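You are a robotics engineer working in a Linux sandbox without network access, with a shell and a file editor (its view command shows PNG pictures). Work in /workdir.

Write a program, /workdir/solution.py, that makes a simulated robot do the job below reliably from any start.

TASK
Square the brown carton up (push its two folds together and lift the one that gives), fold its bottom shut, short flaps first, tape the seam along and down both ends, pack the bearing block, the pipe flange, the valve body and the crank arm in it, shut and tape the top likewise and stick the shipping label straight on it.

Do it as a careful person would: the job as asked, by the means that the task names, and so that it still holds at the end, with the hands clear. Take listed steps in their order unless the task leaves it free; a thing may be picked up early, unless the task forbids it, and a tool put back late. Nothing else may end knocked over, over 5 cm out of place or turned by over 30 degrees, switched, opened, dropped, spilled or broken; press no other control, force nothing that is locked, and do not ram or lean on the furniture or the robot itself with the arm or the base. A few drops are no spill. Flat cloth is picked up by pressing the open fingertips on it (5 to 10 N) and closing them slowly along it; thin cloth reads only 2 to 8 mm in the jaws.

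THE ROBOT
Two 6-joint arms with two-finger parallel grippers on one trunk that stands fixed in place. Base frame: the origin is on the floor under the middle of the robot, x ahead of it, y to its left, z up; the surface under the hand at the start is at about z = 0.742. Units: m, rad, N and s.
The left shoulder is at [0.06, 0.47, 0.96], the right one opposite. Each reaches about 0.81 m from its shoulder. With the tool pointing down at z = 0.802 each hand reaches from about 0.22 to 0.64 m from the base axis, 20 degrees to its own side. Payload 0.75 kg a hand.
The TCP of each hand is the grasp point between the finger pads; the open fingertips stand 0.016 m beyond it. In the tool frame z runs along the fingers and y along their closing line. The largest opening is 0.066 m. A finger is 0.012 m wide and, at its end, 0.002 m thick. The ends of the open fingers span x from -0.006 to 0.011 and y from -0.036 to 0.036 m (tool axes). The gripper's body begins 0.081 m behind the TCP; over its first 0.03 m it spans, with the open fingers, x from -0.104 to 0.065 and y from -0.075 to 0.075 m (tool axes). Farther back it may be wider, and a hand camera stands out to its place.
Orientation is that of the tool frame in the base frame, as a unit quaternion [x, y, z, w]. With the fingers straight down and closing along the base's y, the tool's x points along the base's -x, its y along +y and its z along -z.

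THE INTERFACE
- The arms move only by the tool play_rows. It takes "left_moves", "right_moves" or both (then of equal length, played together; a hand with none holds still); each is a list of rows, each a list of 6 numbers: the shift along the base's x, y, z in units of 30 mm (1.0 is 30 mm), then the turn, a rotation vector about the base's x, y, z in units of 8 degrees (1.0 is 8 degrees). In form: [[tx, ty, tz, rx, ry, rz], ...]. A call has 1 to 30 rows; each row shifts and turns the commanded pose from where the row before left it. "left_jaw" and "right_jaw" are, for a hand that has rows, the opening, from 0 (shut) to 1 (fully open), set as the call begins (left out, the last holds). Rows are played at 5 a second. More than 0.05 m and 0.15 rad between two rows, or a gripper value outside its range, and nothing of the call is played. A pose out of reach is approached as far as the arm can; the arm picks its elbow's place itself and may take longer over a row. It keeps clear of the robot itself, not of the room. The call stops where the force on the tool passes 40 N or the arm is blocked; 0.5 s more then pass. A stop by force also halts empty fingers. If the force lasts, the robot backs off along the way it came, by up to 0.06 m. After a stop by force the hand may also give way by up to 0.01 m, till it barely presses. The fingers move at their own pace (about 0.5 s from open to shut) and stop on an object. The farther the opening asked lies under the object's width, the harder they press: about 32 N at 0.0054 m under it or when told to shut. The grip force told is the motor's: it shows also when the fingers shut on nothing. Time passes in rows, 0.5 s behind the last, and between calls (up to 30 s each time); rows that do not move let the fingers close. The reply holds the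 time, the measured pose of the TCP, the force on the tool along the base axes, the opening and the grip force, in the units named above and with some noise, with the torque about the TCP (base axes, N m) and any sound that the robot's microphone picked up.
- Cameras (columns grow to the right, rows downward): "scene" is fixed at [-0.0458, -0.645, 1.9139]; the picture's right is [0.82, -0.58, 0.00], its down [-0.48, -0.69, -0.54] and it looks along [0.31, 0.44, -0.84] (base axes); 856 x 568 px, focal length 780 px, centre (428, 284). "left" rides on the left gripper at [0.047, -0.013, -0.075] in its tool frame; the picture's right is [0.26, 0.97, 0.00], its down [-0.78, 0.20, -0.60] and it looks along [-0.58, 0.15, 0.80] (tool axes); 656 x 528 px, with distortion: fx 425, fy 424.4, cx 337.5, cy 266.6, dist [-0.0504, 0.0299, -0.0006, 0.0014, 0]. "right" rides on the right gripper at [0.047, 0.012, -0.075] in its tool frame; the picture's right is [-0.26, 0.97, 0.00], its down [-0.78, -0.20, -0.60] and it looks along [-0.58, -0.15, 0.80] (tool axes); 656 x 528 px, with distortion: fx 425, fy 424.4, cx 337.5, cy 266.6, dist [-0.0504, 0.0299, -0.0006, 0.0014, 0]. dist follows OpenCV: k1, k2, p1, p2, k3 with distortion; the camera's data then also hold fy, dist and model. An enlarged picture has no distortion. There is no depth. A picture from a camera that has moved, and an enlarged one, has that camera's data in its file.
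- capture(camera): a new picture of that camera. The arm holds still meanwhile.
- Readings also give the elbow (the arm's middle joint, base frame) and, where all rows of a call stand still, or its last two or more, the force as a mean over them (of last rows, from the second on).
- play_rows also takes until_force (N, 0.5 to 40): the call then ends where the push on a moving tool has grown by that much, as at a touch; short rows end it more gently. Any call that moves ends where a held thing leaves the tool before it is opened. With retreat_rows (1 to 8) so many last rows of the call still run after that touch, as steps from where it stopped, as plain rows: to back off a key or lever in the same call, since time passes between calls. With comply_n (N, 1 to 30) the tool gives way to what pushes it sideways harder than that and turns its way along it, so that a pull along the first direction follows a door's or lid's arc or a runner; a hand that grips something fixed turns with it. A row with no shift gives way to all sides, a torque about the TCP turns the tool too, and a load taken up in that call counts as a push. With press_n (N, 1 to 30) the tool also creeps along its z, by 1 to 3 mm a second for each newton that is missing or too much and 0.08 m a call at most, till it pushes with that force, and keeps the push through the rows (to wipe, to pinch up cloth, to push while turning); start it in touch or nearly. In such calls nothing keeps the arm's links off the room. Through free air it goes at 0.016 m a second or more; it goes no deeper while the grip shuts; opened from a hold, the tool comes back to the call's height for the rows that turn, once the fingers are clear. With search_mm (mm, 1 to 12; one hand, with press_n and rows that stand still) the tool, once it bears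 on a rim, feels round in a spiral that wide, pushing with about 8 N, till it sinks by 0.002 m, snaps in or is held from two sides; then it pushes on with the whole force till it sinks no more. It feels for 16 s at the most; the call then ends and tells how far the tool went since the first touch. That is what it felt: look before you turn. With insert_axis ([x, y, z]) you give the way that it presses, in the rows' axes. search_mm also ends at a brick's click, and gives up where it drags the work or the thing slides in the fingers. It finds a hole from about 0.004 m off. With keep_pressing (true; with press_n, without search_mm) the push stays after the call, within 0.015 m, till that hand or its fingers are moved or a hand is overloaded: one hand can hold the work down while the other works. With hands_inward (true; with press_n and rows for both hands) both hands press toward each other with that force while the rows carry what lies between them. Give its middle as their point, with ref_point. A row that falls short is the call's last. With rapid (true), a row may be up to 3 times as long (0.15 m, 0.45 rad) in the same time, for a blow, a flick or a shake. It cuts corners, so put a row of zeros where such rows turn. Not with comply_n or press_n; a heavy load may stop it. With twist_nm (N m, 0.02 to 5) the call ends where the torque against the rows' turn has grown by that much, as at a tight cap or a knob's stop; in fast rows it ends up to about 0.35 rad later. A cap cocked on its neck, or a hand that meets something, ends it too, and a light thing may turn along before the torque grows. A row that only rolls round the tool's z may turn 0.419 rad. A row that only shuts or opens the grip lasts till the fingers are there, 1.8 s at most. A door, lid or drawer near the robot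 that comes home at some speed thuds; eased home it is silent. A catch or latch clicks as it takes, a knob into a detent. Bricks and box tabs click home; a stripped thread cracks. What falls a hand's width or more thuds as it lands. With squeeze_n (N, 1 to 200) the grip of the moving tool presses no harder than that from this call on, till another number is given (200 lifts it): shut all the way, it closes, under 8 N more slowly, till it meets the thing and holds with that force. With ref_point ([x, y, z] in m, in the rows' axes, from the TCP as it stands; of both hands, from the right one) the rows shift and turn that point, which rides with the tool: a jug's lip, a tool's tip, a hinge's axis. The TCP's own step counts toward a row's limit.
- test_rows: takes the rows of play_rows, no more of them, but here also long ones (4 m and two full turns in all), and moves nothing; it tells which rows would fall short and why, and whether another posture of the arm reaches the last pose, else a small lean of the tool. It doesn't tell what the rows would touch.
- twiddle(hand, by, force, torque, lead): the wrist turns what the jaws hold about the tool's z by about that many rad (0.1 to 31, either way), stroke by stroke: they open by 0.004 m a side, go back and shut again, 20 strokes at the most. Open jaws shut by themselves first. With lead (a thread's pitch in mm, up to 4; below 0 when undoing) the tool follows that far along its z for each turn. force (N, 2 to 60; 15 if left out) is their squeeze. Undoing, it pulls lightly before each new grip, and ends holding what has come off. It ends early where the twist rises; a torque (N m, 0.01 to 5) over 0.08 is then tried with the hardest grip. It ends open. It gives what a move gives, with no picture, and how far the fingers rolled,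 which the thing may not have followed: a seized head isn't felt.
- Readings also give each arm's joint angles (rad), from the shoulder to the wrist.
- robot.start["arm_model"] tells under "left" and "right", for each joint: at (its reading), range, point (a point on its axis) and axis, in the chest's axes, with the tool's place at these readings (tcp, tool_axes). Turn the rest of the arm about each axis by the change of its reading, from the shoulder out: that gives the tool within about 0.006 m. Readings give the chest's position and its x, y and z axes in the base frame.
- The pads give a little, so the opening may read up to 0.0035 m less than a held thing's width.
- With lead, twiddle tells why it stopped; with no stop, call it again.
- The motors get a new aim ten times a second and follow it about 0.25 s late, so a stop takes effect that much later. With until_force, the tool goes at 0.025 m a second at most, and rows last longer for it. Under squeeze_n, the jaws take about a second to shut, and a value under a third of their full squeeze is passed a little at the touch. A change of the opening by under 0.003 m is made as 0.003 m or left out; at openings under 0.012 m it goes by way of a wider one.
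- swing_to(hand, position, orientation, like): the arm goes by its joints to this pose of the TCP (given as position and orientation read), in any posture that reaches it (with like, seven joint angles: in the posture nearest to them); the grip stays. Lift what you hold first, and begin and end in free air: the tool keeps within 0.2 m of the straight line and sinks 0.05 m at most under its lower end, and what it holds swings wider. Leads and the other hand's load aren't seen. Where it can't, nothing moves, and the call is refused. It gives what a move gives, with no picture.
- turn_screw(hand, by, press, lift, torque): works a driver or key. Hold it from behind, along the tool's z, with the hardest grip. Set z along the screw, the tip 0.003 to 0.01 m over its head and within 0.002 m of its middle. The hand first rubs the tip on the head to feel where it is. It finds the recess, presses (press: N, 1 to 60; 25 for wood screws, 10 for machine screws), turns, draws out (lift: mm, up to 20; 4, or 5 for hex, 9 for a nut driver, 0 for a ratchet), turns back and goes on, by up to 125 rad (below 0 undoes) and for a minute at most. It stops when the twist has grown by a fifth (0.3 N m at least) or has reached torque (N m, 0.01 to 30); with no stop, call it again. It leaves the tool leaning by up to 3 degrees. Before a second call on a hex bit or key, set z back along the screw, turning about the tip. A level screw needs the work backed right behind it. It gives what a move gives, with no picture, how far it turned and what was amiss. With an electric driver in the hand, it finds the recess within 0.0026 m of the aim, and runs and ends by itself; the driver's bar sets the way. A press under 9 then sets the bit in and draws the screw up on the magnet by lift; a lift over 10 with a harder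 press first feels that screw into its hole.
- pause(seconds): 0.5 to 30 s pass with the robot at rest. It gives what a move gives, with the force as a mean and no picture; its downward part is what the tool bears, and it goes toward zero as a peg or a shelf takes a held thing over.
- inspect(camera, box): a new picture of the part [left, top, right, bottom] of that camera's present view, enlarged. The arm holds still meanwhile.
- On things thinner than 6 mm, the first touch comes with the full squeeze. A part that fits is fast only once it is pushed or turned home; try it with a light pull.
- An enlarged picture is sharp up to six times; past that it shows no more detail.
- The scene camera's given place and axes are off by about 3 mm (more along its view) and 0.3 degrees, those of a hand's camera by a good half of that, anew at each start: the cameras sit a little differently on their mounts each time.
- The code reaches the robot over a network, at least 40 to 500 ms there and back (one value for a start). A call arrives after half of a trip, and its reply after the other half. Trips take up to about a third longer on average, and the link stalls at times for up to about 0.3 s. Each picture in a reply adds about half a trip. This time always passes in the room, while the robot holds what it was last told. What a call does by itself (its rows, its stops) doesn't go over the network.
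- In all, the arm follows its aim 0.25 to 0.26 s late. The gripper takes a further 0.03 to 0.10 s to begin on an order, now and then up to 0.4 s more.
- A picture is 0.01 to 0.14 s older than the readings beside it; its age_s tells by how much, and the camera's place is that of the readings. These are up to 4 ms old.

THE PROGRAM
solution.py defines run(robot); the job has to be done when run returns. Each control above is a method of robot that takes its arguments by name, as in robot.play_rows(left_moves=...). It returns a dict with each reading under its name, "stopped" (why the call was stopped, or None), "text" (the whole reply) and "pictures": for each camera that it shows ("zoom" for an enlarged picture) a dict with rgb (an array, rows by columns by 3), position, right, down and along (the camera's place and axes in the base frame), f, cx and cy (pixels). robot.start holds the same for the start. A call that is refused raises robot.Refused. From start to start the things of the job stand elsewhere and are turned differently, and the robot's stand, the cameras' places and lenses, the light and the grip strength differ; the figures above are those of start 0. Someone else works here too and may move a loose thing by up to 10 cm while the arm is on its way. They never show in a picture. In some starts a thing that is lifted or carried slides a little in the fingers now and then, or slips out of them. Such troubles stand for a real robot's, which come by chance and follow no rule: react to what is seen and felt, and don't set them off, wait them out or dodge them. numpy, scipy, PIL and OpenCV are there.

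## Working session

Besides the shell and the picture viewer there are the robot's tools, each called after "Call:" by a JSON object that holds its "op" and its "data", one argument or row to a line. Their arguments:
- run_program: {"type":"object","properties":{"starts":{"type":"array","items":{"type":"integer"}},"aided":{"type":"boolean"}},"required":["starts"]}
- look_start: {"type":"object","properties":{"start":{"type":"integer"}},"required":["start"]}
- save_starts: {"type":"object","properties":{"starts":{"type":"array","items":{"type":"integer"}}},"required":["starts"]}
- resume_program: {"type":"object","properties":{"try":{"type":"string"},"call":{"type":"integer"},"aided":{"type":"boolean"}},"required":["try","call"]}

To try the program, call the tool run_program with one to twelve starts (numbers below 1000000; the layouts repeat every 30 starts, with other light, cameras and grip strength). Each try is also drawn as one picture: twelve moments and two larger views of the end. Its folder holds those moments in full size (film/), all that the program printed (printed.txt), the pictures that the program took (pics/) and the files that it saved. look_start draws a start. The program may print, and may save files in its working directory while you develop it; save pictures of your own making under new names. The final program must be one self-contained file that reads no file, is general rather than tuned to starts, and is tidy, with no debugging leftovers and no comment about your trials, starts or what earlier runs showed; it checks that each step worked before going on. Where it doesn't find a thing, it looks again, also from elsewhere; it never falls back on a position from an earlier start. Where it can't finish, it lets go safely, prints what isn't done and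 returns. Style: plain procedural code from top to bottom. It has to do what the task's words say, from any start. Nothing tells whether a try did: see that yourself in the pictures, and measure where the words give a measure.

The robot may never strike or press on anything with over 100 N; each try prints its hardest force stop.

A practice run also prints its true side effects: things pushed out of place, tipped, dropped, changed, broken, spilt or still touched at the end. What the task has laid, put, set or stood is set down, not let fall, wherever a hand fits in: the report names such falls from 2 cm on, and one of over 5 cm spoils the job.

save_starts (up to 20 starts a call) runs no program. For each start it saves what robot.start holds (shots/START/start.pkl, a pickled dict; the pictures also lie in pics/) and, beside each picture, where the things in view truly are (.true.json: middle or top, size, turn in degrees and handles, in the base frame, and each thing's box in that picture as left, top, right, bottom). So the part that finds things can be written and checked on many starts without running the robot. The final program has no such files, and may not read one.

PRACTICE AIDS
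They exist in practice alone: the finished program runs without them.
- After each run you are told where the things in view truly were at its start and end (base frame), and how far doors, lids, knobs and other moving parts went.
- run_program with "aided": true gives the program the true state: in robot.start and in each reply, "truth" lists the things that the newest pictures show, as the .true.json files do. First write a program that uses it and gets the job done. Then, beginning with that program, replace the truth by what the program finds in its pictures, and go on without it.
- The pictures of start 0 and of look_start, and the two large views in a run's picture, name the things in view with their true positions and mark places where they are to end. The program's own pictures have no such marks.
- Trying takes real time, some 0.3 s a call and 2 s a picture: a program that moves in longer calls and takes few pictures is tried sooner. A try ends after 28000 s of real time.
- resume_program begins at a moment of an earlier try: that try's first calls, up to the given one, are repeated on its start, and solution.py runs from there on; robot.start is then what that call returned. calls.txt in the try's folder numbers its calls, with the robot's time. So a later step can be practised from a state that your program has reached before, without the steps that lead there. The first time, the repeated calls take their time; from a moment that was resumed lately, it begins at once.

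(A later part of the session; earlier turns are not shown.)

```bash
cd /workdir/src; cat main.py geom.py motion.py
```

```text
from square import *

# ---------------------------------------------------------------- the job


def working_place(S, stance, y, yaw):
    """The standing carton as near to the robot as the bench's edge allows."""
    flaps = {key: SHUT for key in FLAP_KEYS[4:] if stance == "upright"}
    return carton_state(stance, max(0.36, S["mat"][0] - 0.072), y, yaw * DEG, flaps=flaps)


def bring_to(S, y, yaw, within):
    """Slide the carton to its working place, unless it stands near enough."""
    for _ in range(3):
        box = S["box"]
        goal = box | {"place": working_place(S, box["stance"], y, yaw)["place"]}
        if np.all(np.abs(box["place"] - goal["place"]) < within):
            return
        attempt(S, shift_carton, box, goal)
        find_carton(S, goal, box)


def keep_in_reach(S):
    if S["box"]["stance"] == "upright":
        bring_to(S, -0.03, 64, (0.028, 0.03, 9 * DEG))
    else:
        bring_to(S, -0.06, 62, (0.04, 0.04, 13 * DEG))


def long_angles(box):
    return [flap_angle(box, wall) for wall in LONG_FLAP.values()]


def with_long_flaps(box, *pairs):
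    return [with_flaps(with_flaps(box, left, "back"), right, "front") for left, right in pairs]


def look_round(S):
    S["box"] = lying_box(survey(S), FLAT_FOLD)
    missing = scan(S, SHAPES)
    if missing:
        raise Trouble("the %s can't be found" % missing[0])
    find_carton(S, S["box"], fold_spread=0.01)


def stand_bottom_up(S):
    for _ in range(3):
        box, goal = S["box"], working_place(S, "bottom up", -0.06, 62)
        attempt(S, stand_on_end, box, goal)
        if find_carton(S, goal | {"fold": box["fold"]}, box, loose=UPPER_FLAPS)["stance"] == "bottom up":
            return
    raise Trouble("the carton doesn't stand on end")


def shut_short_flaps(S):
    for _ in range(4):
        keep_in_reach(S)
        box = S["box"]
        felt = attempt(S, fold_short_flaps, box)
        box = find_carton(S, *(with_flaps(with_flaps(box, left, "left"), right, "right") for left in (86, 0) for right in (86, 0)), loose=UPPER_FLAPS)
        if felt and min(flap_angle(box, hand) for hand in HANDS) > 40:
            S["box"] = with_flaps(box, 86, *HANDS)
            return
    raise Trouble("the short flaps don't stay in")


def shut_long_flaps(S):
    """Ends with the left hand holding both flaps down."""
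    for _ in range(5):
        keep_in_reach(S)
        box = S["box"]
        if min(long_angles(box)) < -15:
            attempt(S, swing_long_flaps, box, 32)
        elif attempt(S, hold_long_flaps if min(long_angles(box)) > 75 else fold_long_flaps, box):
            held = find_carton(S, *with_long_flaps(box, (90, 90), (90, 35), (35, 90), (15, 15)), hands=["right"], loose=UPPER_FLAPS[::2])
            peek(S, "long")
            if min(long_angles(held)) > 80:
                return
            withdraw(S, "left")
        find_carton(S, *with_long_flaps(box | {"place": S["box"]["place"]}, (5, 5), (35, 35), (60, 60), (5, 35), (35, 5)), box, loose=UPPER_FLAPS[::2])
    raise Trouble("the long flaps don't shut")


def shut_and_tape(S):
    for _ in range(3):
        shut_long_flaps(S)
        box = S["box"]
        if attempt(S, take_gun):
            attempt(S, lay_tape, box)
        if S["grip"] is not None:
            attempt(S, lay_gun_down)
        box = find_carton(S, *with_long_flaps(box, (90, 90), (60, 60), (35, 35)), loose=UPPER_FLAPS[::2])
        peek(S, "taped")
        if min(long_angles(box)) > 75:
            box = S["box"] = with_flaps(box, 90, *WALLS)
            if 0 not in tape_shown(box, S["views"] + [end_view(S, box, end) for end in (-1, 1)]):
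                return
    raise Trouble("the seam isn't taped from end to end")


def turn_upright(S):
    for _ in range(3):
        bring_to(S, -0.06, 66, (0.03, 0.025, 7 * DEG))
        box, goal = S["box"], working_place(S, "upright", -0.06, 66)
        attempt(S, turn_over, box, goal)
        unturned = box | {"place": find_carton(S, goal, loose=UPPER_FLAPS)["place"]}
        if np.nansum(tape_shown(unturned, S["views"])[3:-3]) < 6:
            return
        S["box"] = unturned
    raise Trouble("the carton isn't turned over")


def open_for_packing(S):
    """The long flaps are bent outward, to make room for the hands."""
    bring_to(S, -0.02, 63, (0.012, 0.012, 5 * DEG))
    for _ in range(3):
        box = S["box"]
        attempt(S, swing_long_flaps, box, -80)
        if max(long_angles(find_carton(S, *with_long_flaps(box, (-40, -40), (-10, -10)), loose=UPPER_FLAPS))) < -20:
            return
    raise Trouble("the long flaps don't stay open")


def pack_parts(S):
    for name in PARTS:
        keep_in_reach(S)
        pack(S, name)


STEPS = [("finding the things", look_round), ("squaring the carton", square_up), ("standing it on end", stand_bottom_up),
         ("folding the bottom's short flaps", shut_short_flaps), ("shutting and taping the bottom", shut_and_tape),
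         ("turning the carton over", turn_upright), ("opening its top", open_for_packing), ("packing the parts", pack_parts),
         ("folding the top's short flaps", shut_short_flaps), ("shutting and taping the top", shut_and_tape), ("sticking the label on", stick_label)]


def clear_hands(S):
    back_off(S)
    if S["grip"] is not None:
        lay_gun_down(S)
    travel(S, parked("left"), parked("right"), floor=0.98, jaws={hand: JAW for hand in HANDS})


def run(robot):
    S = begin(robot)
    for k, (_, step) in enumerate(STEPS):
        try:
            step(S)
        except (Trouble, robot.Refused) as trouble:
            print("Giving up, since %s. Not done: %s." % (trouble, ", ".join(what for what, _ in STEPS[k:])))
            break
    else:
        print("The carton is packed, taped and labelled.")
    try:
        attempt(S, clear_hands)
    except (Trouble, robot.Refused) as trouble:
        print("The hands aren't parked, since %s." % trouble)
import numpy as np
import cv2
from scipy.spatial.transform import Rotation

HANDS = ("left", "right")
SIDE = {"left": 1.0, "right": -1.0}
EX, EY, EZ = np.eye(3)
DEG = np.pi / 180
TABLE_Z = 0.740
MAT_Z = 0.742


def vec(*a):
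    return np.array(a, float)


def unit(v):
    return np.asarray(v, float) / max(np.linalg.norm(v), 1e-12)


def rot(v):
    return cv2.Rodrigues(np.asarray(v, float).reshape(3, 1))[0]


def rotvec(R):
    return Rotation.from_matrix(R).as_rotvec()


def wrap(a):
    return (a + np.pi) % (2 * np.pi) - np.pi


def pose(p=(0, 0, 0), R=None):
    T = np.eye(4)
    T[:3, 3] = p
    if R is not None:
        T[:3, :3] = R
    return T


def inv(T):
    return pose(-T[:3, :3].T @ T[:3, 3], T[:3, :3].T)


def at(T, p):
    return np.asarray(p, float) @ T[:3, :3].T + T[:3, 3]


def shifted(T, d):
    return pose(T[:3, 3] + d, T[:3, :3])


def turned(T, v, about):
    R = rot(v)
    return pose(about + R @ (T[:3, 3] - about), R @ T[:3, :3])


def blend(A, B, s):
    return pose(A[:3, 3] + s * (B[:3, 3] - A[:3, 3]), rot(s * rotvec(B[:3, :3] @ A[:3, :3].T)) @ A[:3, :3])


def gap(A, B):
    return np.linalg.norm(A[:3, 3] - B[:3, 3]), np.linalg.norm(rotvec(B[:3, :3] @ A[:3, :3].T))


def axes(z, y):
    """Tool axes with the fingers along z and their closing line as near to y as can be."""
    z = unit(z)
    x = unit(np.cross(y, z))
    return np.column_stack([x, np.cross(z, x), z])


# ---------------------------------------------------------------- arm model

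UPPER_ARM, FOREARM, HAND_LENGTH, ELBOW_OFFSET = 0.3058, 0.300, 0.1997, 0.1959
JOINT_LOW = vec(-3.054, -1.815, 0.035, -3.054, -1.833, -3.054)
JOINT_HIGH = vec(3.054, 1.222, 3.107, 3.054, 2.199, 3.054)


def shoulder(hand):
    return vec(0.06, 0.47 * SIDE[hand], 0.96)


def ry(a):
    c, s = np.cos(a), np.sin(a)
    return np.array([[c, 0, s], [0, 1, 0], [-s, 0, c]])


def rz(a):
    c, s = np.cos(a), np.sin(a)
    return np.array([[c, -s, 0], [s, c, 0], [0, 0, 1]])


def arm_chain(hand, q):
    """Tool pose, and a point and the axis of each joint, for six joint angles."""
    s = -SIDE[hand]
    R0 = rz(s * q[0])
    base = shoulder(hand)
    elbow = base + R0 @ ry(q[1] + ELBOW_OFFSET)[:, 2] * UPPER_ARM
    R2 = R0 @ ry(q[1] + q[2])
    wrist = elbow + R2[:, 2] * FOREARM
    R3 = R2 @ rz(s * q[3])
    R5 = R3 @ ry(q[4]) @ rz(s * q[5])
    points = np.array([base, base, elbow, wrist, wrist, wrist])
    dirs = np.array([s * EZ, R0[:, 1], R0[:, 1], s * R2[:, 2], R3[:, 1], s * R5[:, 2]])
    return pose(wrist + R5[:, 2] * HAND_LENGTH, R5), points, dirs


def arm_solutions(hand, T):
    """The elbow-up joint angles for a tool pose, wrist bent down first; none where it is out of reach."""
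    s = -SIDE[hand]
    w = T[:3, 3] - T[:3, 2] * HAND_LENGTH - shoulder(hand)
    r, d = np.hypot(w[0], w[1]), np.linalg.norm(w)
    if d >= UPPER_ARM + FOREARM or d < 0.05:
        return []
    bend = np.arccos((d * d - UPPER_ARM ** 2 - FOREARM ** 2) / (2 * UPPER_ARM * FOREARM))
    upper = np.arctan2(r, w[2]) - np.arctan2(FOREARM * np.sin(bend), UPPER_ARM + FOREARM * np.cos(bend))
    yaw = np.arctan2(w[1], w[0])
    M = (rz(yaw) @ ry(upper + bend)).T @ T[:3, :3]
    a, b, c = np.arctan2(M[1, 2], M[0, 2]), np.arccos(np.clip(M[2, 2], -1, 1)), np.arctan2(M[2, 1], -M[2, 0])
    first = [s * yaw, upper - ELBOW_OFFSET, bend + ELBOW_OFFSET]
    return [vec(*first, s * a, b, s * c)]


def reach(hand, T):
    return np.linalg.norm(T[:3, 3] - T[:3, 2] * HAND_LENGTH - shoulder(hand))
from vision import *

# ---------------------------------------------------------------- moving

JAW = 0.066
TIP = vec(0.004, 0, 0.016)
STIFFNESS = vec(48, 200, 200, 70, 37, 10)
HAND_HULL = np.vstack([block((-0.002, -0.036, 0.016), (0.010, 0.036, 0.016))[::2], block((-0.040, -0.076, -0.110), (0.035, 0.076, -0.075)),
                       block((-0.110, -0.030, -0.135), (0.065, 0.030, -0.075))])
# The robot's trunk and shoulders, with the margin that its arms keep from them.
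ROBOT_BODY = np.array([block((-0.3, -0.6, 0.3), (0.174, 0.6, 0.842))] + [
    shoulder(hand) + block((-0.1, -0.075, -0.2), (ahead, 0.075, top)) for hand in HANDS for ahead, top in ((0.11, -0.06), (0.07, 0.04))])
STICKING = vec(0.28, 0.56, 0.46, 0.15, 0.10, 0.28) * DEG
ELBOW_WEIGHT, WRIST_WEIGHT, HAND_WEIGHT = 3.5, 4.1, 2.8


class Trouble(Exception):
    """Something that keeps a step from being finished."""


def note(*a):
    pass


def begin(robot):
    S = {"robot": robot, "reply": robot.start, "errors": np.zeros(len(ERRORS_SPREAD)), "errors cov": np.diag(ERRORS_SPREAD ** 2),
         "order": {}, "aim": {}, "joints": {}, "heading": {}, "push": {}, "pushing": {}, "bias": {},
         "point": {hand: TIP for hand in HANDS}, "load": {hand: (TIP, 0.0) for hand in HANDS},
         "things": {}, "solids": {}, "packed": [], "taken": {}, "grip": None}
    for hand in HANDS:
        resume_from_here(S, hand)
    return S


def read_pose(S, hand):
    reply = S["reply"]
    return pose(reply[hand + "_position"], Rotation.from_quat(reply[hand + "_orientation"]).as_matrix())


def offsets(S, hand):
    return S["errors"][ERRORS_AT[hand]:ERRORS_AT[hand] + 6]


def tool(S, hand):
    """Where the tool truly is."""
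    q = read_joints(S["reply"], hand)
    return arm_chain(hand, q + offsets(S, hand))[0] @ inv(arm_chain(hand, q)[0]) @ read_pose(S, hand)


def tip(S, hand):
    return at(tool(S, hand), TIP)


def tip_pose(p, R):
    return pose(p - R @ TIP, R)


def width(S, hand):
    return S["reply"][hand + "_grip_width"]


def holds(S, hand, size):
    return -0.007 < width(S, hand) - size < 0.004


def other_hand(hand):
    return HANDS[1 - HANDS.index(hand)]


def resume_from_here(S, hand):
    S["aim"][hand] = tool(S, hand)
    S["joints"][hand] = read_joints(S["reply"], hand) + offsets(S, hand)
    S["heading"][hand], S["bias"][hand] = np.zeros(6), np.zeros(6)
    S["push"][hand] = S["pushing"][hand] = np.zeros(3)
    S["order"][hand] = orders_for(S, hand, [S["aim"][hand]])[0][0]


def anchor(S, hand):
    """In free air, put the arm's command back on the aim; a stop or a pose out of reach leaves it in an unknown place."""
    S["bias"][hand] = np.zeros(6)
    T, q, _ = orders_for(S, hand, [S["aim"][hand]])[0]
    before = lag(S, hand)
    try:
        S["reply"] = S["robot"].swing_to(hand=hand, position=T[:3, 3].tolist(), orientation=Rotation.from_matrix(T[:3, :3]).as_quat().tolist(),
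                                         like=np.insert(q, 2, 0.0).tolist())
        S["order"][hand] = T
    except S["robot"].Refused as refusal:
        print(refusal)
    note("anchor", hand, np.round(before * vec(1000, 1000, 1000, 57, 57, 57)), np.round(lag(S, hand) * vec(1000, 1000, 1000, 57, 57, 57)), S["reply"]["stopped"])


def joints_for(hand, T, near):
    found = [near + wrap(q - near) for q in arm_solutions(hand, T)]
    return min(found, key=lambda q: np.abs(q - near)[3:].sum()) if found else near


def ease(hand, poses):
    """How well inside its reach and its joints' ranges the arm can keep along the poses (1 is well), and its first joint angles."""
    margin = min(1.0, (0.602 - max(reach(hand, T) for T in poses)) / 0.05)
    best = (min(margin, 0.0) - 9, None)
    for first in arm_solutions(hand, poses[0]):
        qs = [first]
        for T in poses[1:]:
            qs.append(joints_for(hand, T, qs[-1]))
        qs = np.array(qs)
        room = np.minimum(qs - JOINT_LOW, JOINT_HIGH - qs).min(0) / (vec(20, 12, 20, 35, 20, 35) * DEG)
        straight = np.abs(qs[:, 4]).min() / (25 * DEG)
        best = max(best, (min(margin, room.min(), straight) - 0.01 * np.abs(qs[:, [3, 5]]).mean(), first), key=lambda b: b[0])
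    return best


def blend_push(S, hand, share):
    return S["pushing"][hand] + share * (S["push"][hand] - S["pushing"][hand])


def short_of_stretch(hand, T, limit):
    """The pose, drawn towards the shoulder so that the elbow never passes through the straight arm, where it would stick."""
    return shifted(T, -max(0.0, reach(hand, T) - limit) * unit(at(T, -HAND_LENGTH * EZ) - shoulder(hand)))


def orders_for(S, hand, path):
    """The poses to command so that the tool truly follows the path: each soft joint is led by its friction and by what it bears."""
    q, heading, bias, orders = S["joints"][hand], S["heading"][hand], S["bias"][hand], []
    middle, weight = S["load"][hand]
    for T in path:
        q, before = joints_for(hand, T, q), q
        heading = np.clip(heading + (q - before) / (0.25 * STICKING), -1, 1)
        model, points, dirs = arm_chain(hand, q)
        torques = np.cross(dirs, at(T, S["point"][hand]) - points) @ blend_push(S, hand, (len(orders) + 1) / len(path))
        for place, newton, joints in ((points[2], ELBOW_WEIGHT, 2), (points[3], WRIST_WEIGHT, 3), (at(T, -0.1 * EZ), HAND_WEIGHT, 6), (at(T, middle), weight, 6)):
            torques[:joints] += newton * np.cross(dirs, place - points)[:joints, 2]
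        led = q - offsets(S, hand) + torques / STIFFNESS + STICKING * vec(1, (1 + abs(torques[1])) / 4, 1, 1, 1, 1) * heading
        order = arm_chain(hand, led)[0] @ inv(model) @ T
        orders.append((short_of_stretch(hand, pose(order[:3, 3] + bias[:3], order[:3, :3] @ rot(bias[3:])), 0.602), q, heading))
    return orders


def follow(S, left=None, right=None, jaws=None, **options):
    """Play paths of true tool poses, one pose to a row."""
    paths = {hand: [short_of_stretch(hand, T, 0.598) for T in path] for hand, path in zip(HANDS, (left, right)) if path is not None}
    count = max(len(path) for path in paths.values())
    paths = {hand: path + path[-1:] * (count - len(path)) for hand, path in paths.items()}
    done = 0
    while done < count:
        orders = {hand: orders_for(S, hand, path[done:done + 30]) for hand, path in paths.items()}
        rows, used = {hand: [] for hand in paths}, 0
        for k in range(min(30, count - done)):
            gaps = [gap(S["order"][hand], orders[hand][k][0]) for hand in paths]
            parts = min(30, max(1, *(int(np.ceil(max(d / 0.048, a / 0.145))) for d, a in gaps)))
            if len(rows[next(iter(paths))]) + parts > 30:
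                break
            for hand in paths:
                A, (B, S["joints"][hand], S["heading"][hand]) = S["order"][hand], orders[hand][k]
                row = np.concatenate([(B[:3, 3] - A[:3, 3]) / 0.03, rotvec(B[:3, :3] @ A[:3, :3].T) / (8 * DEG)]) / parts
                rows[hand] += [row.tolist()] * parts
                S["order"][hand], S["aim"][hand] = B, paths[hand][done + k]
            used += 1
        call = dict(options)
        for hand in paths:
            call[hand + "_moves"] = rows[hand]
            if jaws and hand in jaws and done == 0:
                call[hand + "_jaw"] = float(np.clip(jaws[hand] / JAW, 0, 1))
        S["reply"] = S["robot"].play_rows(**call)
        odd_note(S)
        done += used
        S["pushing"].update({hand: S["push"][hand] for hand in paths})
        for hand in paths:
            measured = read_joints(S["reply"], hand) + offsets(S, hand)
            if np.abs(measured - S["joints"][hand]).max() > 1.0:
                note("posture differs", hand, measured / DEG, S["joints"][hand] / DEG)
                S["joints"][hand] = joints_for(hand, S["aim"][hand], measured)
        if S["reply"]["stopped"]:
            note("stopped", S["reply"]["stopped"][:70], [(hand, tip(S, hand), lag(S, hand)[:3] * 1000, read_joints(S["reply"], hand) / DEG, S["reply"][hand + "_contact_force"]) for hand in paths])
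            for hand in HANDS:
                resume_from_here(S, hand)
            peek(S, "STOP")
            raise Trouble("the arms were " + S["reply"]["stopped"])


def move(S, left=None, right=None, step=0.035, turn=0.14, **options):
    """Straight lines through one pose or a list of poses for each hand; lists are walked side by side."""
    goals = {hand: [g] if isinstance(g, np.ndarray) else list(g) for hand, g in zip(HANDS, (left, right)) if g is not None}
    paths, last = {hand: [] for hand in goals}, dict(S["aim"])
    for k in range(max(len(g) for g in goals.values())):
        ahead = {hand: g[min(k, len(g) - 1)] for hand, g in goals.items()}
        count = max(1, *(int(np.ceil(max(np.divide(gap(last[hand], T), (step, turn))) - 1e-6)) for hand, T in ahead.items()))
        for hand, T in ahead.items():
            paths[hand] += [blend(last[hand], T, (i + 1) / count) for i in range(count)]
            last[hand] = T
    follow(S, **paths, **options)


def hull(T):
    return at(T, HAND_HULL)


def hand_solids(opening):
    """The two fingers, then the rest of the hand, in the tool's frame."""
    finger = np.where(BOX_CORNERS[:, 2:] > 0, block((-0.002, 0, 0), (0.010, 0.003, 0.016)), block((-0.032, 0, -0.045), (0.028, 0.024, 0)))
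    side = [finger + (0, opening / 2, 0), block((-0.032, opening / 2, -0.081), (0.028, opening / 2 + 0.028, -0.045))]
    return np.array([part * vec(1, s, 1) for part in side for s in (1, -1)] + [
        block((-0.040, -0.076, -0.111), (0.035, 0.076, -0.079)), block((0.030, -0.030, -0.095), (0.066, 0.030, -0.062)),
        block((-0.112, -0.030, -0.137), (-0.040, 0.030, -0.086)), block((-0.036, -0.036, -0.230), (0.036, 0.036, -0.111))])


def clearance(ours, theirs):
    """The least distance between two sets of blocks, a little short if anything; negative where they overlap."""
    edges = np.vstack([(s[:, [1, 2, 4]] - s[:, :1]).reshape(-1, 3) for s in (ours, theirs)])
    edges /= np.linalg.norm(edges, axis=1, keepdims=True) * np.where(edges @ (0.9, 0.3, 0.1) < 0, -1, 1)[:, None]
    edges = edges[np.unique(np.round(edges, 1) @ (441, 21, 1), return_index=True)[1]]
    i, j = np.triu_indices(len(edges), 1)
    ways = np.vstack([edges, np.cross(edges[i], edges[j]), edges[i] + edges[j], edges[i] - edges[j]])
    ways /= np.maximum(np.linalg.norm(ways, axis=1, keepdims=True), 1e-9)
    a, b = ours @ ways.T, theirs @ ways.T
    return np.maximum(a.min(1)[:, None] - b.max(1)[None], b.min(1)[None] - a.max(1)[:, None]).max(2).min()


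def best_of(options, *ratings):
    """The option whose worst rating is the best, and that rating; the cheaper ratings come first, ties go to the earlier option."""
    best = (None, -np.inf)
    for option in options:
        score = 1.0
        for rating in ratings:
            score = min(score, rating(option))
            if score <= best[1]:
                break
        else:
            best = (option, score)
            if score >= 0.95:
                break
    return best


def climb(starts, spread, *ratings, rounds=260):
    """Improve the worst rating of the best few starts by random steps; returns the best numbers and their rating."""
    random, spread = np.random.default_rng(0), np.asarray(spread, float)

    def rate(x, beaten=-np.inf):
        scores = []
        for rating in ratings:
            scores += np.minimum(np.atleast_1d(rating(x)), 1.5).tolist()
            if min(scores) <= beaten:
                break
        return -0.1 * np.logaddexp.reduce(-10 * np.array(scores))

    best = (-np.inf, None)
    for score, x in sorted(((rate(x), x) for x in starts), key=lambda found: -found[0])[:4]:
        for k in range(rounds):
            if score > 1.0:
                return x, score
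            other = x + spread * random.normal(size=len(x)) * (random.random(len(x)) < 0.5) * (1 - 0.8 * k / rounds)
            score, x = max((score, x), (rate(other, score), other), key=lambda found: found[0])
        best = max(best, (score, x), key=lambda found: found[0])
        if score > 0.7:
            break
    return best[1], best[0]


def free_path(S, hand, T, floor):
    """From the aim to T: the wrist goes straight, or over a hump to keep the hand above the floor, and its joints turn evenly."""
    q0, q = S["joints"][hand], arm_solutions(hand, T)[0]
    a, b = (P[:3, 3] - HAND_LENGTH * P[:3, 2] for P in (S["aim"][hand], T))
    count = int(np.ceil(max(np.linalg.norm(b - a) / 0.035 + abs(q - q0)[3:5].sum() / 0.25, abs(q - q0)[3:].sum() / 0.13, 2)))
    first, last = hull(S["aim"][hand])[:, 2].min(), hull(T)[:, 2].min()
    path = []
    for s in np.arange(1, count) / count:
        wrist, P = a + s * (b - a), None
        for _ in range(2):
            if P is not None:
                wrist = wrist + EZ * max(0.0, min(floor, first + 0.6 * s, last + 0.6 * (1 - s)) - hull(P)[:, 2].min())
            out = wrist - shoulder(hand)
            wrist = shoulder(hand) + unit(out) * min(np.linalg.norm(out), 0.60)
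            arm = arm_solutions(hand, pose(wrist + HAND_LENGTH * EZ))[0]
            P = arm_chain(hand, np.concatenate([arm[:3], (q0 + s * (q - q0))[3:]]))[0]
        path.append(P)
    return path + [T]


def travel(S, left=None, right=None, floor=0.86, **options):
    """Through free air to the first of the poses that each hand is to take, in the posture that suits them all."""
    paths = {}
    for hand, goal in zip(HANDS, (left, right)):
        if goal is not None:
            poses = [goal] if isinstance(goal, np.ndarray) else goal
            if not arm_solutions(hand, poses[0]):
                raise Trouble("the %s hand can't reach its work" % hand)
            paths[hand] = free_path(S, hand, poses[0], floor)
    follow(S, **paths, **options)
    for hand in paths:
        if np.any(np.divide(gap(S["aim"][hand], tool(S, hand)), (0.025, 0.14)) > 1):
            anchor(S, hand)


def go(S, hand, goal, jaw=None, **options):
    move(S, **{hand: goal}, jaws=None if jaw is None else {hand: jaw}, **options)


def set_jaw(S, hand, opening, rows=3, **options):
    follow(S, **{hand: [S["aim"][hand]] * rows}, jaws={hand: opening}, **options)


def lag(S, hand):
    """How far the tool is from its aim: shift and turn."""
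    A, T = S["aim"][hand], tool(S, hand)
    return np.concatenate([A[:3, 3] - T[:3, 3], rotvec(A[:3, :3] @ T[:3, :3].T)])


def settle(S, *hands, within=0.002, tries=3):
    """In free air, take out what the soft joints leave between the aim and the tool."""
    for _ in range(tries):
        off = [hand for hand in hands if np.linalg.norm(lag(S, hand)[:3]) > within or np.linalg.norm(lag(S, hand)[3:]) > 0.03]
        if not off:
            return
        for hand in off:
            miss = joints_for(hand, tool(S, hand), S["joints"][hand]) - S["joints"][hand]
            S["heading"][hand] = np.clip(S["heading"][hand] - miss / (0.25 * STICKING) * (np.abs(miss) > 0.12 * DEG), -1, 1)
            limit = np.repeat([0.045, 0.16], 3)
            behind = np.concatenate([lag(S, hand)[:3], lag(S, hand)[3:] @ S["aim"][hand][:3, :3]])
            S["bias"][hand] = np.clip(S["bias"][hand] + 0.8 * behind, -limit, limit)
        follow(S, **{hand: [S["aim"][hand]] for hand in off})


def feel(S, hand, way, limit, step=0.002, behind=0.0035):
    """Creep along a way till the tool stays behind its aim. Returns whether it met something."""
    start, before = S["aim"][hand], lag(S, hand)[:3] @ way
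    for distance in np.arange(step, limit + step / 2, step):
        follow(S, **{hand: [shifted(start, distance * way)]})
        if lag(S, hand)[:3] @ way - before > behind:
            return True
    return False


def strongest_push(S, hand, way):
    """The most that the soft joints give along a way before the arm counts as blocked."""
    model, points, dirs = arm_chain(hand, S["joints"][hand])
    J = np.cross(dirs, model[:3, 3] - points)
    return 0.056 / np.linalg.norm(J.T @ (J @ way / STIFFNESS))


def point_lag(S, hand):
    return at(S["aim"][hand], S["point"][hand]) - at(tool(S, hand), S["point"][hand])


def missing_force(S, hand, behind=None):
    """The further push that would bring a lagging tool to its aim."""
    model, points, dirs = arm_chain(hand, S["joints"][hand])
    J = np.cross(dirs, at(model, S["point"][hand]) - points)
    return np.linalg.solve(J.T @ (J / STIFFNESS[:, None]) + 0.0015 * np.eye(3), point_lag(S, hand) if behind is None else behind)


def bear_along(S, steps, most=6.0, step=0.008):
    """Take each hand through its (pose, expected push) steps; what it lags is made up for by pushing harder, up to a limit."""
    extra = {hand: np.zeros(3) for hand in steps}
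    for k in range(len(next(iter(steps.values())))):
        for hand in steps:
            S["push"][hand] = steps[hand][k][1] + extra[hand]
        move(S, **{hand: steps[hand][k][0] for hand in steps}, step=step)
        bear_note(S, k)
        for hand in steps:
            extra[hand] = extra[hand] + 0.8 * missing_force(S, hand)
            extra[hand] *= min(1.0, most / max(np.linalg.norm(extra[hand]), 1e-9))


def rest(S, seconds=0.5):
    S["reply"] = S["robot"].pause(seconds=seconds)


def look(S, camera):
    return make_view(S, camera, S["robot"].capture(camera=camera)["pictures"][camera], S["reply"])


def look_closely(S, points):
    """An enlarged picture of the scene camera round these points."""
    picture = S["scene"]
    h, w = picture["rgb"].shape[:2]
    uv = project(picture, points)
    size = min(max(np.ptp(uv[:, 0]) / w, np.ptp(uv[:, 1]) / h, 1 / 6) * vec(w, h), vec(w, h), key=lambda s: s[0])
    corner = np.clip((uv.min(0) + uv.max(0) - size) / 2, 0, vec(w, h) - size)
    box = [int(round(v)) for v in (*corner, *(corner + size))]
    return make_view(S, "scene", S["robot"].inspect(camera="scene", box=box)["pictures"]["zoom"], S["reply"])


def leaning(tilt, towards, closing):
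    """Tool axes with the fingers down, leant by tilt so that they point towards a bearing, closing along another."""
    z = vec(np.sin(tilt) * np.cos(towards), np.sin(tilt) * np.sin(towards), -np.cos(tilt))
    lean = rot(unit(np.cross(-EZ, z)) * abs(tilt))
    return lean @ axes(-EZ, vec(np.cos(closing), np.sin(closing), 0))


def eased(hand, T, limit=0.575):
    """The pose, leant about the fingertips towards the shoulder as far as the arm's reach needs."""
    for _ in range(40):
        if reach(hand, T) > limit:
            T = turned(T, unit(np.cross(T[:3, 2], at(T, TIP) - shoulder(hand))) * DEG, at(T, TIP))
    return T


def parked(hand):
    return pose((0.27, 0.40 * SIDE[hand], 1.0), axes(-EZ, EY))


def lift_off(S, *hands):
    """The hands stop pushing and rise straight up a little, so that they drag nothing along."""
    S["push"].update({hand: np.zeros(3) for hand in hands})
    move(S, **{hand: [shifted(S["aim"][hand], up * EZ) for up in (0.004, 0.014)] for hand in hands})


def withdraw(S, *hands):
    """The hands back off the way their fingers point, then rise."""
    lift_off(S, *hands)
    ways = {}
    for hand in hands:
        back = shifted(S["aim"][hand], -0.04 * S["aim"][hand][:3, 2])
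        ways[hand] = [back, eased(hand, shifted(back, EZ * np.clip(0.97 - at(back, TIP)[2], 0.0, 0.15)))]
    move(S, **ways, step=0.02)


def release(S, hand, opening):
    S["taken"].pop(hand, None)
    S["load"][hand] = (TIP, 0.0)
    set_jaw(S, hand, opening)


def back_off(S):
    """Both hands leave their work, and what they still hold is set down where it was taken."""
    withdraw(S, *HANDS)
    for hand in HANDS:
        anchor(S, hand)
    for hand, (T, size) in list(S["taken"].items()):
        if holds(S, hand, size):
            travel(S, **{hand: eased(hand, shifted(T, 0.08 * EZ))}, floor=0.97)
            go(S, hand, T, step=0.012)
        release(S, hand, min(size + 0.02, JAW))
        withdraw(S, hand)


def attempt(S, action, *args, **options):
    """Do something with the hands; where it goes wrong, they back off. Returns whether it ran to its end."""
    for then in (lambda S: action(S, *args, **options), back_off, back_off, back_off):
        try:
            then(S)
            return then is not back_off
        except Trouble as trouble:
            print(trouble)
            note("!! trouble", trouble)
    raise Trouble("the hands can't get clear")


def peek(*a, **k):
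    pass


def show_fit(*a, **k):
    pass


def odd_note(*a, **k):
    pass


def bear_note(*a, **k):
    pass


def true_side(S):
    return ""
```

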